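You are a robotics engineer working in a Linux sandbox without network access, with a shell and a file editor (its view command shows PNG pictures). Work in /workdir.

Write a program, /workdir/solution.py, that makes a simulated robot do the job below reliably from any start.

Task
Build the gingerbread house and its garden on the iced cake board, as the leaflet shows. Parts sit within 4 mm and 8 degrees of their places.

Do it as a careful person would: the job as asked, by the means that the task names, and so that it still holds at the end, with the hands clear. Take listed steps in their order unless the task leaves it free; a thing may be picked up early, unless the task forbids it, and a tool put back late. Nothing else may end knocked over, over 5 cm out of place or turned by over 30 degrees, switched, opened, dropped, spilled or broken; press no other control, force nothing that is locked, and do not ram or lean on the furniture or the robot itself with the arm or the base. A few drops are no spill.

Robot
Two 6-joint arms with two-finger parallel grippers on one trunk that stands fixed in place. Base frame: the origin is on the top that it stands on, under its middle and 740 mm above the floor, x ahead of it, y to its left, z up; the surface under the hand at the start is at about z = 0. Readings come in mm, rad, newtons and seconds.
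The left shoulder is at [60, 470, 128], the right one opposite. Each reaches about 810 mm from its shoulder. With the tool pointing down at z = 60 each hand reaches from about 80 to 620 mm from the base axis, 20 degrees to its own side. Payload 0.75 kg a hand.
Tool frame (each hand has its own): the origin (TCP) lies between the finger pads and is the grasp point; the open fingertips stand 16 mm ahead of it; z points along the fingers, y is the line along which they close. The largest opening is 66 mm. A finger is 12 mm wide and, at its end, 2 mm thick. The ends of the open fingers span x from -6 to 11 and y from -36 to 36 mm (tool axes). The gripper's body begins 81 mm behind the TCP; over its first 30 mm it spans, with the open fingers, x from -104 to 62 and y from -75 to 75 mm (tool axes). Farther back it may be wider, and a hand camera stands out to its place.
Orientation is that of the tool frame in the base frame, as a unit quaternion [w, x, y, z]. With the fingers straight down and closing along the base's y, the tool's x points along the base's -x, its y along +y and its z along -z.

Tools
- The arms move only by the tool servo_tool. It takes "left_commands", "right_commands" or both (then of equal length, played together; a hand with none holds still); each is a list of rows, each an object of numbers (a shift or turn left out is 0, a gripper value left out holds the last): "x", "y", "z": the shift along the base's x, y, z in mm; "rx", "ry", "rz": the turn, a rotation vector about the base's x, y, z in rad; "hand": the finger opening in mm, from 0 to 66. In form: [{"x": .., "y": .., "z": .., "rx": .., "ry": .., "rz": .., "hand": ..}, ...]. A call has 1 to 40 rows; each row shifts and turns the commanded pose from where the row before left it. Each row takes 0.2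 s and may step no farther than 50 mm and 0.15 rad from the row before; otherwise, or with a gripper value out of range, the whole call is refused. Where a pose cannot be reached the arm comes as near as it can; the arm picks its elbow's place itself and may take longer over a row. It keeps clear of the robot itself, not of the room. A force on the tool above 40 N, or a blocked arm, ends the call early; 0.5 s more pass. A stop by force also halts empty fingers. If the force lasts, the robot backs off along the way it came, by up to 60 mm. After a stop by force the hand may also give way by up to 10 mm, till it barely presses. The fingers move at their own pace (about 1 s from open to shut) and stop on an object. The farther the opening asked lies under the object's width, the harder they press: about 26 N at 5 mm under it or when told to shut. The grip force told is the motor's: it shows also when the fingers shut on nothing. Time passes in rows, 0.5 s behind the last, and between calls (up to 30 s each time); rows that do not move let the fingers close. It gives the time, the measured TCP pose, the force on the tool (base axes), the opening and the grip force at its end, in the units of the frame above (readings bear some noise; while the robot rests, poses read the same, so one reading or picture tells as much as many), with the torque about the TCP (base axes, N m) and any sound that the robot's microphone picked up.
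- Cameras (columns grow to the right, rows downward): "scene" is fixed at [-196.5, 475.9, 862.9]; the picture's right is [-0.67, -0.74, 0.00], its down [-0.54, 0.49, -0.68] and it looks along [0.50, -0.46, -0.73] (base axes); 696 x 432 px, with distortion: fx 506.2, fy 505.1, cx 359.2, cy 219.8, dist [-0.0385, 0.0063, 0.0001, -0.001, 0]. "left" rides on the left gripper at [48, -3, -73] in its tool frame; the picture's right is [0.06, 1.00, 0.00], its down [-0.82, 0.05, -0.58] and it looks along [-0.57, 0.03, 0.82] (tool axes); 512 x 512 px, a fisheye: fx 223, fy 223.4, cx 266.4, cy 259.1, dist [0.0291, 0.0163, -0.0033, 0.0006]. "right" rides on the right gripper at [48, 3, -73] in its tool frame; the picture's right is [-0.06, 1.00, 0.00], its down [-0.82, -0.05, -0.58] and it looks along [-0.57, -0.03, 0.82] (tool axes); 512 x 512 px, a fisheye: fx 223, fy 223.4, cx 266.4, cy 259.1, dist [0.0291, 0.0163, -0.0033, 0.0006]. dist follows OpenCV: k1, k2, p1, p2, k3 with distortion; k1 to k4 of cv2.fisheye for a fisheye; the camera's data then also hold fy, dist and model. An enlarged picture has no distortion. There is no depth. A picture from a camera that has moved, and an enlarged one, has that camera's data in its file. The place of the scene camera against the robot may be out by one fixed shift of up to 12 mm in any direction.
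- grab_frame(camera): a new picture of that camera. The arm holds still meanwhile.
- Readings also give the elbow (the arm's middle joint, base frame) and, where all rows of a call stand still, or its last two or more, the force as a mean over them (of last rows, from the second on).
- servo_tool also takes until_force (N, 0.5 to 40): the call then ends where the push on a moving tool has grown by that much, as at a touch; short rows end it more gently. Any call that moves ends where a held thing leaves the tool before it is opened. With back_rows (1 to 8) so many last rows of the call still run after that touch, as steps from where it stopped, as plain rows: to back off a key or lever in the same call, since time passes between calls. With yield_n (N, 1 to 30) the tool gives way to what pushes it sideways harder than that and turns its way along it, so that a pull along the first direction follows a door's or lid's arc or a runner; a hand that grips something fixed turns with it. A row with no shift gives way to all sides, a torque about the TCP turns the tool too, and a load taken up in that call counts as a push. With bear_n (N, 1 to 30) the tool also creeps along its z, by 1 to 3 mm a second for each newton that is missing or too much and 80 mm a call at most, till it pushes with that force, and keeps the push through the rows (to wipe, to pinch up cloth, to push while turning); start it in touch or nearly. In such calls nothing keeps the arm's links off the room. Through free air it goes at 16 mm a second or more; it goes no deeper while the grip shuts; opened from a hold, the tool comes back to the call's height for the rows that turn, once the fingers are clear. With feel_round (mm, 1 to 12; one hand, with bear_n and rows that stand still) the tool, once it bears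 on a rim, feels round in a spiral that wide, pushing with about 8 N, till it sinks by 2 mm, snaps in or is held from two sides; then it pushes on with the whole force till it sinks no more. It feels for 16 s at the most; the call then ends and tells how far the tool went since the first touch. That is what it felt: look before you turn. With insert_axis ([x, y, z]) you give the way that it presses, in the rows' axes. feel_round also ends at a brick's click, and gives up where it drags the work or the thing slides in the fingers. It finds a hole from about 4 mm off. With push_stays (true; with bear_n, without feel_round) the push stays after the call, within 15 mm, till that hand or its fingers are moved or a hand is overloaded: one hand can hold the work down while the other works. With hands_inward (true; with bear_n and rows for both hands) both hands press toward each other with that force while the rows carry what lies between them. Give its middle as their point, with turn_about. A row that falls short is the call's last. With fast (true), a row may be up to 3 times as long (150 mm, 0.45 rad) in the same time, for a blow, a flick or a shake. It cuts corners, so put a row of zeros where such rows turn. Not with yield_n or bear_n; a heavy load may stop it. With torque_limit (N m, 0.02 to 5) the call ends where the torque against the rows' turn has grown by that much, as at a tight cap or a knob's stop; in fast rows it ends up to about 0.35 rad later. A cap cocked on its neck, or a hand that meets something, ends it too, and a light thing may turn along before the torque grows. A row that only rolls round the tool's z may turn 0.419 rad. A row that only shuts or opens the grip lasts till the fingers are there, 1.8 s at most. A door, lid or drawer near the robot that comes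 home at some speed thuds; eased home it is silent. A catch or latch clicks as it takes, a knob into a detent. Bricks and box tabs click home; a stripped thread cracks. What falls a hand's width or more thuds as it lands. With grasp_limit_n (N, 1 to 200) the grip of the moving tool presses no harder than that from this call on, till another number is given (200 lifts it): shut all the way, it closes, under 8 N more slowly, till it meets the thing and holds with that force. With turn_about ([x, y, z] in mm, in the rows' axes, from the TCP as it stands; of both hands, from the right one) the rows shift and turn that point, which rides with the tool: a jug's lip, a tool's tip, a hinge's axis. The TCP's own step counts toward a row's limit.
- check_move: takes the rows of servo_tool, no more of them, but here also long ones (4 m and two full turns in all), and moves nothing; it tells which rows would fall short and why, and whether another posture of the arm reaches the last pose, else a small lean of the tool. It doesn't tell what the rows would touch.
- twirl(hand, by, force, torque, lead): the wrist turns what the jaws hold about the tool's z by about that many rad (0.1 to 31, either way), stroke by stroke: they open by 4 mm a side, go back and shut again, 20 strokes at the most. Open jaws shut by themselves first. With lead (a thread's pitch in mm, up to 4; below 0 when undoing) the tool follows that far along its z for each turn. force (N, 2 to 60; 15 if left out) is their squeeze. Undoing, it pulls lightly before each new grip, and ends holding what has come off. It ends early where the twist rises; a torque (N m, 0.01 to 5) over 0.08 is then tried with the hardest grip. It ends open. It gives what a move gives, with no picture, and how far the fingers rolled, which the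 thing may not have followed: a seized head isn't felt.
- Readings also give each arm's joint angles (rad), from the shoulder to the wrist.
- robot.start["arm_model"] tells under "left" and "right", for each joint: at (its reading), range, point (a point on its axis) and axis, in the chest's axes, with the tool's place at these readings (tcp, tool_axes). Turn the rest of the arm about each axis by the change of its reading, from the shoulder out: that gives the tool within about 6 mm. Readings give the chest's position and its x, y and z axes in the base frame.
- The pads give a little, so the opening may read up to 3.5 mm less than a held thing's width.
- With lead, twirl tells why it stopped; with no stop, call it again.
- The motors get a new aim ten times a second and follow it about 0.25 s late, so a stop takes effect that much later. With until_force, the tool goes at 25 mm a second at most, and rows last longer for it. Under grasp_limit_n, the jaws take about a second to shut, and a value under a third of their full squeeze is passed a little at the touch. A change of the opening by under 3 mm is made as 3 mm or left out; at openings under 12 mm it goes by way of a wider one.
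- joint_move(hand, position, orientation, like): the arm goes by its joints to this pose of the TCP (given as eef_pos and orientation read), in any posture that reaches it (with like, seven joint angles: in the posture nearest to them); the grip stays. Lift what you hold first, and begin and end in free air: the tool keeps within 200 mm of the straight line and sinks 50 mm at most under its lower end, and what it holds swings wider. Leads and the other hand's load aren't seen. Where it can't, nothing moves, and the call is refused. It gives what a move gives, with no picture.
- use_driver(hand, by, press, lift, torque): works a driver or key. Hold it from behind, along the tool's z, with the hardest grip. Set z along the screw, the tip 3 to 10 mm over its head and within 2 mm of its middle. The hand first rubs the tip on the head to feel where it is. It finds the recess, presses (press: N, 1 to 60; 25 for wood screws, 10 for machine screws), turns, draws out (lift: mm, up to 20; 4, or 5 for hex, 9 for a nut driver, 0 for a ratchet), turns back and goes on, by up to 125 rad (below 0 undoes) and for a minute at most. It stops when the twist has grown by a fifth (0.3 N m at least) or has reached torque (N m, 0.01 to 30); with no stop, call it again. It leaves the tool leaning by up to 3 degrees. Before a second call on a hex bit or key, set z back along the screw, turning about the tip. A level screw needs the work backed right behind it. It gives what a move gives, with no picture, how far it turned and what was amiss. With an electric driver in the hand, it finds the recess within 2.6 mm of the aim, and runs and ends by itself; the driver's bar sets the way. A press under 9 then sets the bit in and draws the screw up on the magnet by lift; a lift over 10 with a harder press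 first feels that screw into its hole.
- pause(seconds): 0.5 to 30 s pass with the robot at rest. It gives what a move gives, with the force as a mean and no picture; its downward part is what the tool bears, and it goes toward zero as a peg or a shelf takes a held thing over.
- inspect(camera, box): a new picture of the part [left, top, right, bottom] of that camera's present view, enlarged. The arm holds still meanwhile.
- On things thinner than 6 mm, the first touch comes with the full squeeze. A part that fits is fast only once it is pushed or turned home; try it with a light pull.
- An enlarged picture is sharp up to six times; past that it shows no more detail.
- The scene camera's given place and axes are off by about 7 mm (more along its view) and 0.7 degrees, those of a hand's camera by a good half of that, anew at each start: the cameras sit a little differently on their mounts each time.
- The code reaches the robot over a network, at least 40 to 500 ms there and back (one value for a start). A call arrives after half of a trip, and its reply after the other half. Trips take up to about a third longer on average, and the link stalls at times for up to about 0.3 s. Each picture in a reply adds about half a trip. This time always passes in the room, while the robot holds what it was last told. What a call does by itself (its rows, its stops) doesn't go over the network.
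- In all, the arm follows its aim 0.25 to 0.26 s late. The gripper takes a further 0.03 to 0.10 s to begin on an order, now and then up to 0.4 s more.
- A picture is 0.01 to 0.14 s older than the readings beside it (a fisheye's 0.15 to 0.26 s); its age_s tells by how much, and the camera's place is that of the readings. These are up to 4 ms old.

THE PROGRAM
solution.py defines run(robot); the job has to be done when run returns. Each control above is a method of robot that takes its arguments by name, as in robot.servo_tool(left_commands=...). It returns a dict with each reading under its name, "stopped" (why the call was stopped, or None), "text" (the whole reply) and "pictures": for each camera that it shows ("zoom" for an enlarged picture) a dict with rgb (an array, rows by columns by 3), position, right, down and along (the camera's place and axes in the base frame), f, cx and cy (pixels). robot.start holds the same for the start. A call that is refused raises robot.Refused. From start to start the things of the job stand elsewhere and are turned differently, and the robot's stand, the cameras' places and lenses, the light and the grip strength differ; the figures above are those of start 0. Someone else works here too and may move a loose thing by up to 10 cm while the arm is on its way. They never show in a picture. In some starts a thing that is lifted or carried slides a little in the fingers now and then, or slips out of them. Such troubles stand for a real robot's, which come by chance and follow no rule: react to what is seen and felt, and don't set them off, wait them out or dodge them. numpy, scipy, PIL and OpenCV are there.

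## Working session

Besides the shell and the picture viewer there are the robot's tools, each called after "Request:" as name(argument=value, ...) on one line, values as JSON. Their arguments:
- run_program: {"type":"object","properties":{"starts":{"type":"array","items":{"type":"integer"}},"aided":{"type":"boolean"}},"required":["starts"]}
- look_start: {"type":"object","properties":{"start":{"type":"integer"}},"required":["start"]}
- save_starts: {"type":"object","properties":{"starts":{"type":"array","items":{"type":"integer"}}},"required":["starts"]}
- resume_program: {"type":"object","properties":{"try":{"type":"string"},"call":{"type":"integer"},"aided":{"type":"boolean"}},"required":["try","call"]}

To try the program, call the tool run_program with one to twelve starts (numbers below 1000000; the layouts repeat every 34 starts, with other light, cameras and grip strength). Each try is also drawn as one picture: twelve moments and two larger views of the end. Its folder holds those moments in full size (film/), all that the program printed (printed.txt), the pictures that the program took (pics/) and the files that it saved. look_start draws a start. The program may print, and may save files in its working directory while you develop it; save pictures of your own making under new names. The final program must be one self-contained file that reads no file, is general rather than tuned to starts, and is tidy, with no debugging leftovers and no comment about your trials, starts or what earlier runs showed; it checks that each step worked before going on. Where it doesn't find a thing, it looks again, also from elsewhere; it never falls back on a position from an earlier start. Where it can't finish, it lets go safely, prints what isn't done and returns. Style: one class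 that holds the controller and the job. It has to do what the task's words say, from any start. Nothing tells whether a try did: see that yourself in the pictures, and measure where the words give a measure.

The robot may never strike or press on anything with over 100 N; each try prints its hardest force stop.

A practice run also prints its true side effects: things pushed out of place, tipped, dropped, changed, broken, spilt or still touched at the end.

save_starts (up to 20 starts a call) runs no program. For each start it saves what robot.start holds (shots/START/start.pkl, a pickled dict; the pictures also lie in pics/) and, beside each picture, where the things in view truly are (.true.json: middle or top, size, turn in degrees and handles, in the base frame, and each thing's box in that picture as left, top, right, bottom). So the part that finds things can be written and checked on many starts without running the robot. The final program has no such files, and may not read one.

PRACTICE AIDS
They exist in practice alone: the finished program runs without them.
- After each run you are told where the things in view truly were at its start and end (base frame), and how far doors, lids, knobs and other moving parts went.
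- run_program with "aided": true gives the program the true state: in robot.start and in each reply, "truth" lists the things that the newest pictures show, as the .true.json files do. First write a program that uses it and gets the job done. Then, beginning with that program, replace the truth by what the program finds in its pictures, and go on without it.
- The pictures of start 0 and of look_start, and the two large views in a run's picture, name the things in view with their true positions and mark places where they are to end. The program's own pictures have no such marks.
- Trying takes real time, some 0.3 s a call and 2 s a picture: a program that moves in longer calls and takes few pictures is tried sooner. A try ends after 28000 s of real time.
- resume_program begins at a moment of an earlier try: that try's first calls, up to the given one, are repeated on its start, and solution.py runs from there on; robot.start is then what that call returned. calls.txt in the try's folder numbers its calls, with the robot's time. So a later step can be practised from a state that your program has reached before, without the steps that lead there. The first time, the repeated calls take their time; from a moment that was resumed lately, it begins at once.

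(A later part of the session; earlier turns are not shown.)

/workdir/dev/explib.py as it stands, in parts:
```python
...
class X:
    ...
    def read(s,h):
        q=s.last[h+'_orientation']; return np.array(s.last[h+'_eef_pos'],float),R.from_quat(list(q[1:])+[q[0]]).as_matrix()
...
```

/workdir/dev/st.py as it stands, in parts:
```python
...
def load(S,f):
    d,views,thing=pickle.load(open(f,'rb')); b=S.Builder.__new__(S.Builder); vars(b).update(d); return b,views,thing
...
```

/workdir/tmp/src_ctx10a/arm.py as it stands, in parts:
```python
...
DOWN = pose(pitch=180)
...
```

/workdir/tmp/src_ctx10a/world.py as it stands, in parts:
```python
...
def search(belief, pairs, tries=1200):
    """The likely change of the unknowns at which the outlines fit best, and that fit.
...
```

```bash
cd /workdir && awk '/ROUTE pointed/{c++} c==1' runs/018_start72/log.txt | grep -v -E "board q|squash" | cut -c1-190 | sed -n '14,112p' | sed -E 's/\[[0-9]+ [0-9]+s\]//; s/ +/ /g' | cut -c1-150
```

```text
 grasped 6.2 7.0 [ 0.05 -0.41 0.55] [-0.01 -0.16 0.06]
 down lost 0.5 h 25.7 [0.15 0.98 0. ] [ 0.41 -0.4 -0.09] [-1.1, -0.6, -7.7]
 down lost 0.0 h 20.5 [0.46 0.37 0. ] [ 0.42 -0.56 0.08] [-0.3, -1.2, -7.7]
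 down lost 0.0 h 14.9 [-0.44 -1.1 0. ] [ 0.09 -0.24 0.08] [-0.4, -1.2, -7.5]
 down lost 0.0 h 7.7 [0.35 0.7 0. ] [ 0.17 -0.31 0.09] [-1.2, 0.2, -7.2]
 down lost 0.0 h 1.2 [-0. 0.08 0. ] [ 0.08 -0.23 0.09] [-0.5, -0.9, -8.0]
 way right 2 [ 50. 25. 67. 0. 88. -43.]
 way left 2 [ 76. 16. 91. -49. 42. 31.]
 see rl pointed tree q0.90 ['165/238 0.55', '256/263 0.23'] moved [ 0.6 -0.5 -3.2] [-1.7 -0.3 -0.2] err [1.4 0.5 1. ] -0.1
 see rl split-top tree q0.90 ['75/97 0.56', '67/72 0.20'] moved [ 0.3 -0.2 -0.1] [ 0. 0. -0.] err [ 0.1 -0.3 -0.2] -0.0
 see rl pointed tree q0.86 ['149/204 0.52', '150/155 0.34'] moved [0. 0. 0.] [ 0. -0. -0.] err [ 0.3 -0.9 1.5] -0.1
 app 8.19 lost 0.0 [-2.04 -1.44 0.01] [2.13 0.97 0.01] None
 app -1.28 lost 0.0 [ 0.25 -0.58 -0. ] [ 0.99 -0.11 0.35] [14.6, 16.9, 4.8]
 see rl split-top tree q0.89 ['67/94 0.71', '65/68 0.18'] moved [ 0. -0.1 -0. ] [-0. -0. -0.] err [ 0.1 -0.3 -0.2] -0.0
 see rl pointed tree q0.88 ['141/206 0.46', '157/162 0.35'] moved [ 0. 0. -0.3] [-0. -0. 0.] err [ 0.1 -0.8 1.2] -0.4
 app 5.93 lost 0.0 [ 0.63 -0.27 -0. ] [ 1.2 -0.16 0.31] None
 app 1.81 lost 0.0 [ 0.11 -0.04 -0. ] [ 0.51 -0.21 0.17] [14.1, 15.6, 4.2]
 app 1.86 lost 0.9 [-0.61 -0.58 0. ] [ 0.25 0.02 -0.07] [12.1, 14.4, 2.4]
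 app -0.58 lost 0.0 [-0.42 -0.2 0. ] [ 0.23 0.01 -0.06] [12.7, 15.6, 3.3]
 app -1.50 lost 0.0 [ 0.37 0.3 -0. ] [ 0.39 -0.16 -0.06] [13.7, 14.9, 3.3]
 app 6.03 lost 0.0 [ 0.66 0.63 -0. ] [ 0.46 -0.27 0.28] [1.0, 1.2, -6.1]
 app 3.76 lost 0.0 [-0.57 -0.52 0. ] [-0.06 0.19 0.3 ] [12.4, 15.0, 3.9]
 app 2.14 lost 0.0 [-0.48 -0.03 0. ] [-0.06 0.18 0.39] [12.1, 15.1, 3.6]
 app -2.80 lost 0.0 [ 0.8 1.35 -0. ] [ 0. 0.09 -0.02] [12.2, 16.6, 3.0]
 app 12.11 lost 1.2 [-0.33 -1.05 0. ] [-0.27 0.31 -0.15] [-6.8, -8.8, -5.7]
 app 5.17 lost 0.0 [ 0.07 -1.87 0. ] [-0.6 0.13 -0.15] [8.2, 8.8, 5.7]
 app 1.86 lost 0.0 [-0.45 0.55 0. ] [-0.21 0.21 -0.14] [6.6, 8.5, 4.9]
 app 0.65 lost 0.0 [-0.45 0.95 0. ] [-0.21 0.2 -0.14] [0.4, -0.3, 2.1]
 app 0.03 lost 0.0 [ 0.03 -0.16 -0. ] [-0.21 0.2 -0.3 ] [1.9, 0.3, 4.6]
 down lost 0.0 h 52.3 [-0.48 0.04 0. ] [-0.22 0.35 0.19] [3.3, 2.9, 6.1]
 down lost 0.0 h 48.3 [ 1.01 -0.03 -0.01] [ 0.11 -0.13 0.1 ] [-4.3, -5.7, -0.1]
 down lost 0.9 h 47.6 [ 0.11 -0.33 -0. ] [ 0.03 -0.06 0.1 ] [1.7, 2.6, 4.9]
 down lost 0.0 h 44.0 [-0.3 -0.23 0. ] [0.11 0.02 0.27] [1.3, 2.7, 4.3]
 down lost 0.0 h 40.9 [ 0.3 0.38 -0. ] [ 0.1 -0.15 0.26] [3.0, 3.4, 5.1]
 down lost 0.0 h 36.7 [ 0.18 0.28 -0. ] [0.1 0.01 0.27] [3.7, 3.0, 4.7]
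 down lost 0.0 h 34.6 [-0.22 -0.32 0. ] [-0.07 0. 0.27] [2.7, 3.4, 5.2]
 down lost 0.0 h 31.5 [ 0.17 0.09 -0. ] [0.09 0. 0.27] [2.1, 3.0, 5.5]
 down lost 0.0 h 28.5 [ 0.17 -0.01 -0. ] [ 0.01 -0.08 0.27] [2.2, 1.6, 4.9]
 down lost 0.0 h 25.3 [ 0.46 0.3 -0. ] [ 0.09 -0. 0.27] [2.1, 3.0, 5.4]
 down lost 0.0 h 23.0 [ 0.26 0.01 -0. ] [ 0.09 -0.17 0.26] [1.1, 2.1, 4.4]
 down lost 0.0 h 21.1 [-0.85 -0.59 0. ] [0. 0.07 0.27] [3.5, 4.4, 7.9]
 down lost 0.8 h 20.3 [-1.45 -1.41 0.01] [-0.41 0.14 0.27] [9.4, 10.1, 15.5]
 down lost 2.6 h 20.2 [-1.44 -1.44 0.01] [-0.83 0.38 0.03] [9.0, 10.4, 15.1]
 down lost 4.3 h 20.0 [-1.59 -1.14 0.01] [-0.51 0.87 -0.04] [5.2, 6.0, 16.6]
 see rl split-top tree q0.98 ['117/152 0.25', '64/71 0.22'] moved [-0.6 0. -0. ] [-1.8 -0.2 -0.3] err [ 0.2 -0.9 -0.2] -0.3
 see rl pointed tree q0.85 ['140/209 0.41', '114/135 0.32'] moved [ 0.4 -0.5 0.3] [-0.5 -0.2 -0.2] err [ 0.8 -0.7 0.1] -1.1
 DOWN 0 True height 31.6 top 31.8
 app 3.49 lost 0.0 [-7.05 -1.27 0.04] [-0.38 1.4 -0.17] [-3.4, -3.6, -6.6]
 app -1.73 lost 0.0 [ 0.46 0.66 -0. ] [ 0.21 0.36 -0.27] [13.6, 14.7, 2.3]
 see rl split-top tree q0.82 ['60/132 0.83', '38/49 1.84'] moved [ 0. -0. 0.] [-0. 0. 0.] err [-0.8 -0.9 -0.1] -0.3
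 see rl pointed tree q0.87 ['127/207 0.33', '118/136 0.20'] moved [-0.4 -0.2 0.3] [-0. 0.3 0.6] err [-0.1 -1.3 0.5] -0.4
 app 5.45 lost 0.0 [ 1.36 0.73 -0.01] [ 0.18 0.15 -0.82] None
 app 5.24 lost 1.9 [-0.28 -1.18 0. ] [-0.22 0.54 -0.15] [-0.4, 0.6, 3.9]
 app 2.24 lost 0.9 [-0.3 -0.66 0. ] [-0.21 0.53 -0.15] [2.4, 3.2, 4.9]
 app -1.37 lost 0.0 [ 1.01 0.17 -0.01] [-0.04 -0.12 -0.07] [-6.4, -6.3, 0.5]
 app 7.83 lost 0.0 [ 0.36 0.26 -0. ] [ 0.21 -0.37 -0.14] [-7.2, -8.0, -6.1]
 app 0.22 lost 0.0 [-0.89 -0.12 0. ] [-0.11 -0.06 -0.13] [5.2, 6.7, 4.2]
 app -0.18 lost 0.0 [-0.2 -0.22 0. ] [-0.11 -0.07 -0.12] [4.8, 3.6, 0.9]
 down lost 0.0 h 23.9 [-0.22 -0.51 0. ] [-0.19 0.01 -0.12] [8.5, 8.9, 7.6]
 down lost 1.6 h 23.6 [-0.63 -0.92 0. ] [-0.35 0.17 -0.11] [6.9, 6.7, 11.5]
 down lost 3.4 h 23.5 [-0.95 -1.22 0.01] [-0.52 0.33 -0.11] [7.4, 10.3, 14.7]
 see rl split-top tree q0.93 ['105/138 0.27', '57/68 0.23'] moved [ 0.5 -0.1 -0.1] [1.4 0. 0.3] err [-0. -1.3 -0.2] 0.1
 see rl pointed tree q0.87 ['143/215 0.47', '118/141 0.21'] moved [-0.4 -0.4 0.1] [-0.3 0.5 -0.2] err [ 0.1 -0.7 0.9] -0.3
 DOWN 1 True height 34.4 top 34.5
 app 4.54 lost 0.0 [-3.46 -2.03 0.02] [0.01 0.32 0.68] [-4.0, -3.1, -6.6]
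 app -3.29 lost 0.0 [-0.06 -1.19 0. ] [-0.07 -0.09 0.35] [13.0, 14.3, 2.4]
 app 6.48 lost 0.0 [ 0.43 -0.59 -0. ] [ 0.18 -0.34 0.29] [-1.1, -1.7, -7.6]
 app 3.16 lost 0.0 [-0.07 -0.68 0. ] [-0.23 -0.11 0.3 ] [12.4, 16.5, 2.8]
 app 2.36 lost 0.5 [-1.49 1.04 0.01] [0.01 0.3 0.31] [12.4, 14.0, 2.9]
 app 2.24 lost 1.5 [ 0.01 -0.97 0. ] [-0.31 0.13 0.23] [7.2, 5.8, 1.8]
 app 2.13 lost 2.4 [-0.5 -1.67 0. ] [-0.48 0.29 -0.01] [4.8, 6.1, 1.2]
 app 0.24 lost 1.5 [-0.48 1.15 0. ] [-0.23 0.04 -0.01] [8.1, 11.2, 3.7]
 see rl split-top tree q0.95 ['85/113 0.49', '56/59 0.33'] moved [-0.1 -0.1 -0. ] [ 0. -0. -0.1] err [ 0.2 -0.3 -0.1] 0.1
 see rl pointed tree q0.85 ['139/209 0.36', '144/152 0.25'] moved [-0.1 -0. -0.4] [-0. -0.1 0.5] err [ 0. -1.2 1. ] -0.3
 app 7.09 lost 0.0 [-0.88 1.54 0. ] [-0.07 0.09 -0.63] None
 app 2.06 lost 0.0 [ 1.17 -0.02 -0.01] [-0.15 0.17 -0.7 ] [3.0, 2.9, 6.1]
 app -0.76 lost 0.0 [ 0.96 0.21 -0.01] [ 0.09 -0.09 0.03] [-11.6, -13.0, -3.3]
 app 6.04 lost 0.0 [-0.55 1.75 0. ] [ 0.33 -0.34 0.12] [-3.4, -3.3, -3.8]
 app 1.62 lost 0.0 [ 0.19 0.87 -0. ] [ 0.32 -0.02 0.06] [4.9, 4.6, 5.6]
 app 0.81 lost 0.0 [-0.22 0.18 0. ] [0.24 0.06 0.06] [4.8, 3.7, 5.5]
 down lost 0.3 h 28.1 [-0.34 -0.71 0. ] [0.16 0.14 0.07] [3.0, 2.9, 4.8]
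 down lost 0.0 h 24.8 [ 0.05 -0.28 -0. ] [0.15 0.14 0.07] [3.0, 3.6, 5.3]
 down lost 0.6 h 23.9 [-0.16 -1.28 0. ] [-0.09 0.22 0.07] [4.3, 3.8, 10.8]
 down lost 2.3 h 23.7 [-0.57 -1.48 0. ] [-0.26 0.37 0.08] [9.2, 10.3, 14.4]
 down lost 4.2 h 23.6 [-0.67 -1.38 0. ] [-0.51 0.45 0.08] [8.6, 10.1, 16.3]
 see rl split-top tree q0.95 ['94/129 0.20', '43/64 0.16'] moved [ 0.1 0.1 -0.1] [-0.1 -0.2 -0.2] err [ 0. -0.4 -0.2] -0.1
 see rl pointed tree q0.85 ['124/202 0.45', '124/147 0.27'] moved [-0.4 -0.3 0.2] [-0.4 0.6 -0.4] err [ 0.6 -0.3 0.9] -0.3
 DOWN 2 True height 33.4 top 33.5
 app 1.16 lost 0.0 [-1.7 -1.67 0.01] [0.02 0.1 0.65] [-3.3, -3.2, -6.6]
 app -0.75 lost 0.0 [-1.7 -1.45 0.01] [0.02 0.1 0.41] [12.6, 13.4, 1.6]
 app 5.25 lost 0.0 [ 1.33 1.56 -0.01] [ 0.51 -0.38 0.33] [-0.6, -1.6, -7.7]
 app 3.02 lost 0.0 [-0.78 -0.54 0. ] [-0.07 0.18 -0.05] [8.7, 10.5, 4.0]
 app 2.92 lost 1.2 [-0.68 -0.43 0. ] [-0.07 0.18 -0.05] [6.7, 7.5, 0.8]
 app -1.99 lost 0.0 [ 1.12 0.19 -0.01] [ 0.02 0.09 -0.05] [12.8, 14.0, 1.6]
 see rl split-top tree q0.94 ['85/124 0.73', '43/52 0.73'] moved [-0.1 -0. 0.1] [-0. -0.1 0. ] err [ 0.1 0.5 -0. ] -1.0
 see rl pointed tree q0.91 ['138/216 0.37', '131/144 0.20'] moved [ 0.1 -0.1 -0.4] [-0.1 -0.3 0.4] err [0.5 0.3 0.7] 0.6
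 app 4.76 lost 0.0 [ 1.75 -0.2 -0.01] [ 0.13 0.21 -0.61] None
 app 4.95 lost 2.1 [ 0.95 -1.53 -0. ] [-0.28 0.29 -0.52] [1.6, 2.4, 4.6]
 app 3.55 lost 2.6 [ 0.15 -1.52 -0. ] [-0.28 0.28 -0.35] [-1.2, -0.5, 3.9]
```

```bash
cd /workdir && cat > /tmp/tree.py <<'EOF'
import re,glob,numpy as np,pickle
np.set_printoptions(precision=1,suppress=True,linewidth=200,floatmode='fixed')
def vec(s): return np.array([float(x) for x in s.split()])
for d in sorted(glob.glob('/workdir/runs/018_start*')):
    L=open(d+'/log.txt').read().split('\n'); on=False; hist=[]; downs=[]
    for l in L:
        if 'ROUTE' in l: on='pointed' in l; hist=[]
        if not on: continue
        m=re.search(r'see (\w+) (split-top|pointed) tree.*err \[(.*)\]',l)
        if m: hist.append((m[2],vec(m[3]),m[1]))
        if ' DOWN ' in l and len(hist)>=4:
            print(d[-2:],hist[-1][2],l.split('DOWN ')[1].split(' top')[0].replace('True ',''),'pre',hist[-3][1],hist[-4][1],'rel',(hist[-3][1]-hist[-4][1])[:2],'post rel',(hist[-1][1]-hist[-2][1])[:2])
EOF
python3 /tmp/tree.py; python3 - <<'EOF'
import pickle
rows=pickle.load(open('/workdir/runs/018_start72/rows.pkl','rb'))
for r in rows[::-1]:
    if r[2].get('truth'):
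        for t in r[2]['truth']:
            if 'tree' in t['name'] or 'board' in t['name']: print(t)
        break
EOF
```

```text
68 rl 0 height 32.8 pre [-0.4 -0.4  1.5] [ 0.1 -0.3 -0.0] rel [-0.5 -0.1] post rel [-0.5  0.5]
68 rl 1 height 62.7 pre [-0.0  0.5  0.7] [-0.6  1.2 -1.1] rel [ 0.6 -0.7] post rel [0.5 0.7]
68 rl 2 height 62.2 pre [-0.3  0.5  1.3] [-1.2 -1.0  0.0] rel [0.9 1.5] post rel [ 0.3 -0.3]
68 rl 3 height 32.2 pre [-0.3 -0.1  1.1] [-0.2  0.1 -0.2] rel [-0.1 -0.2] post rel [-0.1  0.2]
68 rl 4 height 29.1 pre [-0.5  1.0  0.5] [-0.2  0.3 -0.2] rel [-0.3  0.7] post rel [0.0 1.2]
68 rl 5 height 0.9 pre [-0.4  1.0  0.6] [-0.6  0.3 -0.4] rel [0.2 0.7] post rel [0.3 0.7]
68 rl 0 height 7.4 pre [-0.2 -0.2  1.4] [0.1 0.3 0.1] rel [-0.3 -0.5] post rel [-0.3  0.0]
72 rl 0 height 31.6 pre [ 0.1 -0.8  1.2] [ 0.1 -0.3 -0.2] rel [ 0.0 -0.5] post rel [0.6 0.2]
72 rl 1 height 34.4 pre [-0.1 -1.3  0.5] [-0.8 -0.9 -0.1] rel [ 0.7 -0.4] post rel [0.1 0.6]
72 rl 2 height 33.4 pre [ 0.0 -1.2  1.0] [ 0.2 -0.3 -0.1] rel [-0.2 -0.9] post rel [0.6 0.1]
72 rl 3 height 32.5 pre [0.5 0.3 0.7] [ 0.1  0.5 -0.0] rel [ 0.4 -0.2] post rel [0.0 0.0]
72 rl 4 height 34.6 pre [-0.1  0.2  1.2] [-0.6  1.1  0.6] rel [ 0.5 -0.9] post rel [-0.7  0.2]
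72 rl 5 height 32.7 pre [ 0.2 -0.1  0.6] [-0.1  1.0  0.9] rel [ 0.3 -1.1] post rel [0.6 0.0]
72 rl 6 height 33.5 pre [0.2 0.0 1.1] [-0.7 -0.3  0.1] rel [0.9 0.3] post rel [ 0.1 -0.3]
72 rl 0 height 11.1 pre [0.8 0.1 1.6] [-1.1  0.0  0.1] rel [1.9 0.1] post rel [-0.1  0.1]
72 rl 1 height 8.6 pre [0.2 0.0 1.4] [0.8 0.6 0.4] rel [-0.6 -0.6] post rel [1.0 0.1]
72 lr 0 height 32.2 pre [0.7 1.1 1.0] [ 0.5  0.6 -0.3] rel [0.2 0.5] post rel [-0.2  0.7]
72 lr 1 height 0.5 pre [0.7 0.9 1.1] [ 0.2  0.3 -0.2] rel [0.5 0.6] post rel [ 0.6 -0.4]
75 rl 0 height 8.8 pre [-0.1 -0.7  1.5] [ 0.5 -1.3  0.0] rel [-0.6  0.6] post rel [-0.6  0.2]
75 rl 0 height 9.9 pre [ 0.3 -1.3  1.2] [-0.0 -0.2  0.2] rel [ 0.3 -1.1] post rel [-0.5  0.0]
79 rl 0 height 29.3 pre [-0.3 -1.2  1.5] [-0.0 -0.3 -0.2] rel [-0.3 -0.9] post rel [ 0.5 -0.1]
79 rl 1 height 31.5 pre [-0.2 -0.7  1.1] [-0.0 -0.2 -0.5] rel [-0.2 -0.5] post rel [ 3.2 -0.3]
79 rl 2 height 29.1 pre [ 0.4 -0.3  0.9] [ 0.5  0.1 -0.5] rel [-0.1 -0.4] post rel [0.6 0.5]
79 rl 3 height 31.7 pre [ 0.2 -0.1  0.6] [-1.2 -0.3 -0.5] rel [1.4 0.2] post rel [ 0.1 -0.5]
79 rl 4 height 31.8 pre [ 0.2 -0.2  0.7] [ 3.0 -0.3 -0.2] rel [-2.8  0.1] post rel [-5.2  1.2]
79 rl 5 height 9.8 pre [ 0.3 -0.5  1.0] [ 0.3 -0.9 -0.2] rel [0.0 0.4] post rel [0.2 0.7]
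79 lr 0 height 0.4 pre [-0.0 -0.5  1.4] [-0.3 -0.7  0.0] rel [0.3 0.2] post rel [-0.1  0.4]
80 rl 0 height 61.6 pre [-0.3  0.7  0.7] [-0.2  1.1 -0.6] rel [-0.1 -0.4] post rel [ 0.6 -0.4]
80 rl 1 height 29.2 pre [-0.4  0.6  0.9] [ 0.0  1.3 -0.5] rel [-0.4 -0.7] post rel [-0.2 -0.1]
80 rl 2 height 32.0 pre [-0.5  0.4  1.2] [-0.2  0.6 -0.3] rel [-0.3 -0.2] post rel [-0.6 -0.3]
80 rl 3 height 8.2 pre [-0.6  0.9  1.0] [-0.4  1.0 -0.3] rel [-0.2 -0.1] post rel [-0.4 -0.5]
80 lr 0 height 32.4 pre [-0.5 -0.7  1.2] [-0.6 -0.7  0.2] rel [0.1 0.0] post rel [ 0.0 -0.4]
80 lr 1 height 27.4 pre [-0.9 -1.2  1.5] [-2.2 -0.6  0.1] rel [ 1.3 -0.6] post rel [-0.1  0.4]
80 lr 2 height 0.6 pre [-1.3 -0.3  1.5] [-0.5 -0.8  0.3] rel [-0.8  0.5] post rel [ 0.3 -0.3]
87 rl 0 height 29.0 pre [ 0.3 -0.8  1.4] [ 0.1 -0.2 -0.2] rel [ 0.2 -0.6] post rel [-0.3  0.0]
87 rl 1 height 9.2 pre [ 0.5 -0.4  0.7] [-0.2 -0.4 -0.6] rel [0.7 0.0] post rel [ 0.2 -0.5]
87 rl 0 height 62.6 pre [-0.1 -0.6  1.0] [-0.3 -0.2  0.2] rel [ 0.2 -0.4] post rel [0.3 0.0]
87 rl 1 height 29.8 pre [ 0.7 -1.0  0.6] [-0.1 -0.4  0.1] rel [ 0.8 -0.6] post rel [-0.3  0.0]
87 rl 2 height 32.3 pre [-0.3 -1.0  1.3] [-0.2 -0.4  0.3] rel [-0.1 -0.6] post rel [ 0.6 -0.6]
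87 rl 3 height 0.7 pre [-0.2 -0.9  0.9] [-0.1 -1.5  0.1] rel [-0.1  0.6] post rel [-0.4  0.4]
{'name': 'iced cake board', 'centre': [322.0, -2.0, 15.0], 'size': [276.0, 236.0, 30.0], 'yaw': -90.0, 'tilt': 0, 'foot_top_z': [0.0, 30.0]}
{'name': 'split-top tree biscuit', 'centre': [373.0, -104.0, 45.0], 'size': [54.0, 7.0, 62.0], 'yaw': -180.0, 'tilt': 0, 'foot_top_z': [14.0, 76.0]}
{'name': 'pointed tree biscuit', 'centre': [373.0, 99.0, 50.0], 'size': [54.0, 7.0, 72.0], 'yaw': -89.0, 'tilt': 0, 'foot_top_z': [14.0, 86.0]}
{'name': 'split-top tree biscuit', 'centre': [372.0, 100.0, 45.0], 'size': [54.0, 7.0, 62.0], 'yaw': -180.0, 'tilt': 0, 'foot_top_z': [14.0, 76.0]}
{'name': 'pointed tree biscuit', 'centre': [373.0, -104.0, 50.0], 'size': [54.0, 7.0, 72.0], 'yaw': -89.0, 'tilt': 1, 'foot_top_z': [14.0, 86.0]}
```

```bash
cd /workdir && cat /tmp/slides.py; cat /tmp/s1.txt | tail -4 | cut -c1-250
```

```text
import re,glob,sys,numpy as np
for D in sorted(glob.glob('runs/'+sys.argv[1])):
    out=[]; name=None; want=False
    for l in open(D+'/log.txt'):
        m=re.search(r'ROUTE (.*?) \[',l)
        if m: name=m[1]
        if 'grasped' in l: want=True
        m=re.search(r'see \w+ (.*?) q(\S+) .*moved \[(.*?)\] \[(.*?)\]',l)
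        if m and want and m[1]==name:
            want=False; a=np.linalg.norm(np.array(m[3].split(),float)); b=np.linalg.norm(np.array(m[4].split(),float))
            out.append('%s %.1f/%.0f'%(name[:2],a,b))
    print(D[-2:],' | '.join(out))
48 75 17/17 34s chimney ? [ 239. -249.   29.] yaw-153 up1.00 g1930
49 74 17/17 36s chimney ? [ 207. -257.   28.] yaw68 up1.00 g1561; lollipop ? [ 282. -397.   47.] yaw95 up1.00 g145
50 80 17/17 26s chimney ? [ 116. -168.   18.] yaw31 up1.00 g874; door 6mm 10deg up1.00 g491
51 80 17/17 27s door 4mm -11deg up1.00 g595; chimney ? [ 209. -351.   25.] yaw89 up1.00 g1909; cane 8mm -4deg up1.00 g383; lollipop ? [ 280. -448.   42.] yaw93 up1.00 g228
```

```bash
cd /workdir && python3 /tmp/slides.py '01[678]_start*' | cut -c1-330; grep -h TROUBLE runs/016_start*/log.txt runs/017_start*/log.txt | sed -E 's/^\[[0-9]+ [0-9]+s\] //' | sort | uniq -c | sort -rn | cut -c1-170
```

```text
36 wi 0.8/0 | do 0.6/0 | wa 0.9/0 | wa 0.2/0 | do 3.1/1 | ro 0.9/1 | ro 0.7/1 | ro 0.7/1 | ro 0.8/0 | ro 1.5/1 | ch 1.3/0 | sp 1.2/0 | sp 1.1/0 | po 0.3/0 | po 0.2/1 | po 3.1/2 | fe 2.6/1 | fe 4.2/1 | lo 1.3/3
37 wi 3.2/2 | do 1.8/2 | wa 4.0/1 | wa 1.9/2 | do 0.0/0 | ro 0.0/0 | ro 0.0/0 | ro 0.8/1
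38 wi 1.8/0 | do 0.8/0 | wa 1.7/1 | wa 0.3/0 | do 0.0/0 | ro 0.0/0 | ro 0.8/0 | ch 1.2/1 | sp 0.8/0 | sp 1.1/0 | po 0.6/0 | po 0.6/1 | po 0.7/1 | fe 0.9/1 | fe 0.8/1 | lo 0.0/0 | ca 0.0/0
39 wi 0.9/0 | do 0.2/0 | wa 2.2/1 | wa 1.4/1 | do 1.2/2 | ro 1.2/0 | ro 0.5/0 | ch 1.2/1 | sp 0.6/0 | sp 0.3/0 | sp 1.3/0 | po 0.6/1 | po 0.5/0 | po 0.8/1 | fe 3.4/2 | fe 3.9/1 | lo 1.5/0 | ca 0.0/0
40 wi 1.1/0 | do 2.9/2 | wa 1.0/0 | wa 2.4/2 | do 0.0/0 | ro 0.0/0 | ro 1.3/2 | ch 0.4/1 | sp 0.9/0 | sp 1.1/2 | sp 1.2/0 | po 0.8/0 | po 6.6/5 | po 3.0/4 | fe 5.6/0 | fe 4.9/1 | lo 1.5/0 | ca 0.0/0 | ca 0.0/0 | ca 0.0/0
41 wi 6.6/1 | do 0.5/0 | wa 0.3/0 | wa 0.0/0 | do 4.3/1 | ro 0.0/0 | ro 0.4/1 | ro 0.4/0 | ro 0.4/0 | ch 1.1/0 | sp 1.1/1 | sp 1.2/0 | po 2.5/2 | po 1.1/1 | fe 3.8/3 | fe 0.6/1 | fe 5.4/1 | fe 0.5/1 | lo 4.4/1 | ca 0.0/0 | ca 0.0/0
42 wi 0.3/0 | do 0.9/0 | wa 3.3/2 | wa 9.8/2 | do 0.0/0 | do 0.0/0 | ro 0.0/0 | ro 1.7/0 | ch 3.4/2 | sp 1.0/0 | sp 1.1/1 | sp 1.6/1 | po 1.2/0 | po 3.4/2 | po 0.6/1 | po 7.0/1 | po 0.3/0 | po 0.6/1
43 wi 0.9/0 | do 0.6/0 | wa 1.9/1 | wa 1.5/1 | do 0.0/0 | ro 0.0/0
44 lo 0.9/1 | ca 4.1/2 | ca 6.0/3
45 lo 2.9/0 | ca 1.7/1 | ca 3.8/2 | ca 3.0/1
46 lo 0.6/0 | ca 5.4/3 | ca 0.0/0
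47 lo 1.4/1 | ca 5.1/7
48 lo 1.3/1 | ca 4.4/2 | ca 2.6/1
49 lo 2.3/1 | ca 2.2/1 | ca 2.9/1
50 lo 0.7/0 | ca 1.9/2 | ca 0.0/0
51 lo 3.6/3 | ca 2.4/3 | ca 4.2/11 | ca 3.3/8
68 wi 1.3/0 | wi 3.4/1 | do 0.4/0 | wa 2.5/1 | wa 1.0/0 | wa 4.1/4 | wa 0.6/0 | do 2.1/1 | do 0.6/2 | do 1.4/1 | ro 0.9/0 | ro 0.7/0 | ch 0.8/0 | sp 1.2/0 | sp 1.2/0 | po 3.6/1 | po 1.1/0 | fe 4.9/1 | fe 5.1/0 | lo 2.2/1 | ca 1.1/1 | ca 2.0/2
69 wi 0.6/0 | do 4.3/2 | wa 3.3/0 | wa 1.4/1 | do 1.9/1 | ro 1.0/0 | ro 0.5/1 | ro 0.5/1 | ro 3.3/3 | ro 0.7/0 | ro 1.1/4 | ro 0.9/1 | ro 4.1/18 | ro 7.8/8
72 wi 0.5/0 | do 0.9/0 | wa 2.6/1 | wa 0.7/0 | do 2.1/1 | ro 0.3/1 | ro 0.8/1 | ro 4.6/3 | ch 1.9/1 | sp 6.3/1 | sp 1.5/2 | sp 0.5/0 | po 3.3/2 | po 7.0/6 | po 4.3/8 | fe 0.9/1 | fe 1.3/1 | lo 0.5/0 | ca 1.0/0 | ca 0.9/2
75 wi 0.6/0 | do 0.6/0 | wa 5.5/1 | wa 0.5/0 | do 0.7/3 | ro 0.4/1 | ro 0.2/1 | ro 0.4/0 | ro 0.5/0 | ch 0.5/0 | sp 0.3/0 | sp 0.5/0 | po 0.9/0 | po 0.9/0 | fe 0.8/2 | fe 3.7/6 | fe 0.3/0 | fe 1.1/1 | lo 0.9/0 | ca 0.2/0 | ca 0.5/0 | ca 0.5/2 | ca 0.5/0
79 wi 0.5/0 | do 2.5/2 | wa 1.6/1 | wa 1.4/2 | do 1.9/1 | ro 0.2/0 | ro 0.5/0 | ro 0.8/0 | ro 0.4/0 | ch 0.9/1 | sp 1.6/1 | sp 1.6/1 | sp 0.8/1 | po 1.1/1 | po 0.3/0 | po 0.7/1 | fe 0.9/1 | fe 0.4/0 | lo 0.7/1 | ca 1.3/1 | ca 1.0/3
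80 wi 2.1/2 | do 0.8/0 | wa 3.2/3 | wa 0.3/1 | wa 1.6/1 | do 1.3/1 | ro 2.9/3 | ro 6.0/5 | ch 0.6/1 | sp 1.8/0 | sp 0.7/0 | po 1.2/1 | po 0.5/0 | po 0.9/1 | fe 1.2/1 | fe 0.6/1 | lo 0.8/1 | ca 0.5/3 | ca 0.9/1
81 wi 0.6/0 | wi 0.8/0 | do 0.8/0 | wa 1.3/1 | wa 1.0/1 | do 2.3/1 | ro 0.7/0 | ro 0.4/1 | ro 0.5/0 | ro 0.6/0
87 wi 1.4/1 | do 1.0/0 | wa 1.0/1 | wa 0.6/0 | wa 0.4/0 | do 1.2/0 | ro 1.1/1 | ro 0.7/0 | ch 0.8/2 | sp 1.0/0 | sp 1.3/1 | po 0.5/1 | po 1.1/0 | fe 1.7/1 | fe 2.2/1 | lo 2.0/1 | ca 0.8/0 | ca 1.7/1
     11 TROUBLE cane the cane is not where it was
     11 TROUBLE cane the cane is not in the hand as it was
      6 TROUBLE clearing the hands no free way for the right hand
      6 TROUBLE cane the cane does not sit in its place
      6 TROUBLE cane no free way for the right hand
      5 TROUBLE roof the roof is not in the hand as it was
      3 TROUBLE pointed tree the fingers do not get round the pointed tree
      2 TROUBLE roof the roof does not go in
      2 TROUBLE lollipop the lollipop is not where it was
      2 TROUBLE lollipop no lollipop is found within reach
      2 TROUBLE cane the fingers do not get round the cane
      1 TROUBLE roof the roof does not sit in its place
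      1 TROUBLE roof a move was stopped: stopped in row 9 (left hand): the held thing left the tool; the commanded pose is now the measured one
      1 TROUBLE roof a move was stopped: stopped in row 6 (left hand): the force on the tool passed its limit at 42 N (the readings are from after the stop); the commande
      1 TROUBLE roof a move was stopped: stopped in row 3 (left hand): the force on the tool passed its limit at 43 N (the readings are from after the stop); the commande
      1 TROUBLE roof a move was stopped: stopped in row 12 (left hand): the held thing left the tool; the commanded pose is now the measured one
      1 TROUBLE roof a move was stopped: stopped in row 1 (right hand): the held thing left the tool; the commanded pose is now the measured one
      1 TROUBLE pointed tree the pointed tree does not sit in its place
      1 TROUBLE pointed tree the pointed tree does not go in
      1 TROUBLE pointed tree a move was stopped: stopped in row 2 (left hand): the force on the tool passed its limit at 40 N (the readings are from after the stop); the 
      1 TROUBLE lollipop the lollipop does not sit in its place
      1 TROUBLE lollipop the lollipop does not go in
      1 TROUBLE door the door is not in the hand as it was
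      1 TROUBLE door the door does not sit in its place
      1 TROUBLE cane the cane has swung round in the hand
```

```bash
cd /workdir && for s in 36 37 43; do echo == $s; grep -n -B4 "left the tool" runs/016_start$s/log.txt | cut -c1-170 | grep -v "text\|squash" | head -24; done; python3 - <<'EOF'
import pickle,numpy as np,glob
for d in sorted(glob.glob('/workdir/runs/016_start*')):
    try: rows=pickle.load(open(d+'/rows.pkl','rb'))
    except Exception as e: print(d,e); continue
    for n,(nm,k,r) in enumerate(rows):
        if r.get('stopped') and 'left the tool' in r['stopped']:
            h='left' if '(left' in r['stopped'] else 'right'
            print(d[-2:],n+1,h,len(k[h+'_commands']),r['stopped'][:22],rows[n-1][2].get(h+'_eef_pos'),r[h+'_eef_pos'],r[h+'_width'],[a for a in r if 'heard' in a])
EOF
```

```text
== 36
540-[462 1016s]   app 7.44 lost 0.0 [-0.19  0.05  0.05] [ 0.12  0.03 -0.07] [1.9, -0.1, 6.9]
541-[463 1017s]   app 3.05 lost 0.0 [-0.1   0.77  0.12] [0.17 0.12 0.17] [1.7, 0.1, 6.3]
542-[464 1018s]   app -0.16 lost 0.0 [-0.44  0.23  0.13] [0.17 0.12 0.17] [2.2, -1.4, 6.6]
543-[465 1021s] grasped 15.7 17.4 [ 0.38 -0.2  -0.27] [-0.17 -0.12 -0.17]
544:[468 1026s] TROUBLE roof a move was stopped: stopped in row 9 (left hand): the held thing left the tool; the commanded pose is now the measured one
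--
549-    self.send(hand, rows[k:k + 40])
550-    ~~~~~~~~~^^^^^^^^^^^^^^^^^^^^^^
551-  File "solution.py", line 1369, in send
552-    raise RuntimeError('a move was stopped: %s' % reply['stopped'])
553:RuntimeError: a move was stopped: stopped in row 9 (left hand): the held thing left the tool; the commanded pose is now the measured one
== 37
411-[362 818s]   app 2.19 lost 0.0 [ 0.66 -0.28 -0.15] [-0.25  0.07 -0.19] [1.5, 1.8, 4.4]
412-[363 819s]   app -0.59 lost 0.0 [ 0.23 -0.01 -0.18] [ 0.09 -0.07  0.24] [0.2, 1.7, 5.9]
413-[364 821s] grasped 15.4 17.4 [-0.45 -0.44 -0.14] [-0.09  0.07 -0.24]
414-[365 828s] way left 3 [ 75.  38.  63. -51.  78.  37.]
415:[368 836s] TROUBLE roof a move was stopped: stopped in row 12 (left hand): the held thing left the tool; the commanded pose is now the measured one
--
420-    self.send(hand, rows[k:k + 40])
421-    ~~~~~~~~~^^^^^^^^^^^^^^^^^^^^^^
422-  File "solution.py", line 1369, in send
423-    raise RuntimeError('a move was stopped: %s' % reply['stopped'])
424:RuntimeError: a move was stopped: stopped in row 12 (left hand): the held thing left the tool; the commanded pose is now the measured one
--
1097-[840 1923s]   down lost 1.4 h 14.4 [ 1.07  0.15 -0.06] [ 0.39 -0.17 -0.13] [0.4, 2.5, 5.0]
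1098-[841 1925s]   down lost 2.1 h 13.5 [ 0.98  0.25 -0.13] [ 0.7  -0.21  0.03] [1.7, 4.9, 6.8]
1099-[842 1928s]   down lost 1.6 h 11.8 [ 0.65  0.44 -0.27] [ 0.74  0.14 -0.19] [4.3, 8.3, 7.9]
1100-[843 1930s]   down lost 0.0 h 9.2 [ 0.76  0.16 -0.07] [ 0.38 -0.1  -0.1 ] [1.9, 2.1, 3.3]
1101:[846 1933s] TROUBLE roof a move was stopped: stopped in row 1 (right hand): the held thing left the tool; the commanded pose is now the measured one
--
1106-    self.send(hand, rows[k:k + 40])
1107-    ~~~~~~~~~^^^^^^^^^^^^^^^^^^^^^^
1108-  File "solution.py", line 1369, in send
1109-    raise RuntimeError('a move was stopped: %s' % reply['stopped'])
1110:RuntimeError: a move was stopped: stopped in row 1 (right hand): the held thing left the tool; the commanded pose is now the measured one
== 43
36 466 left 9 stopped in row 9 (left [243.7, 358.4, 34.5] [246.0, 361.3, 57.6] 0.0 []
/workdir/runs/016_start37 [Errno 2] No such file or directory: '/workdir/runs/016_start37/rows.pkl'
```

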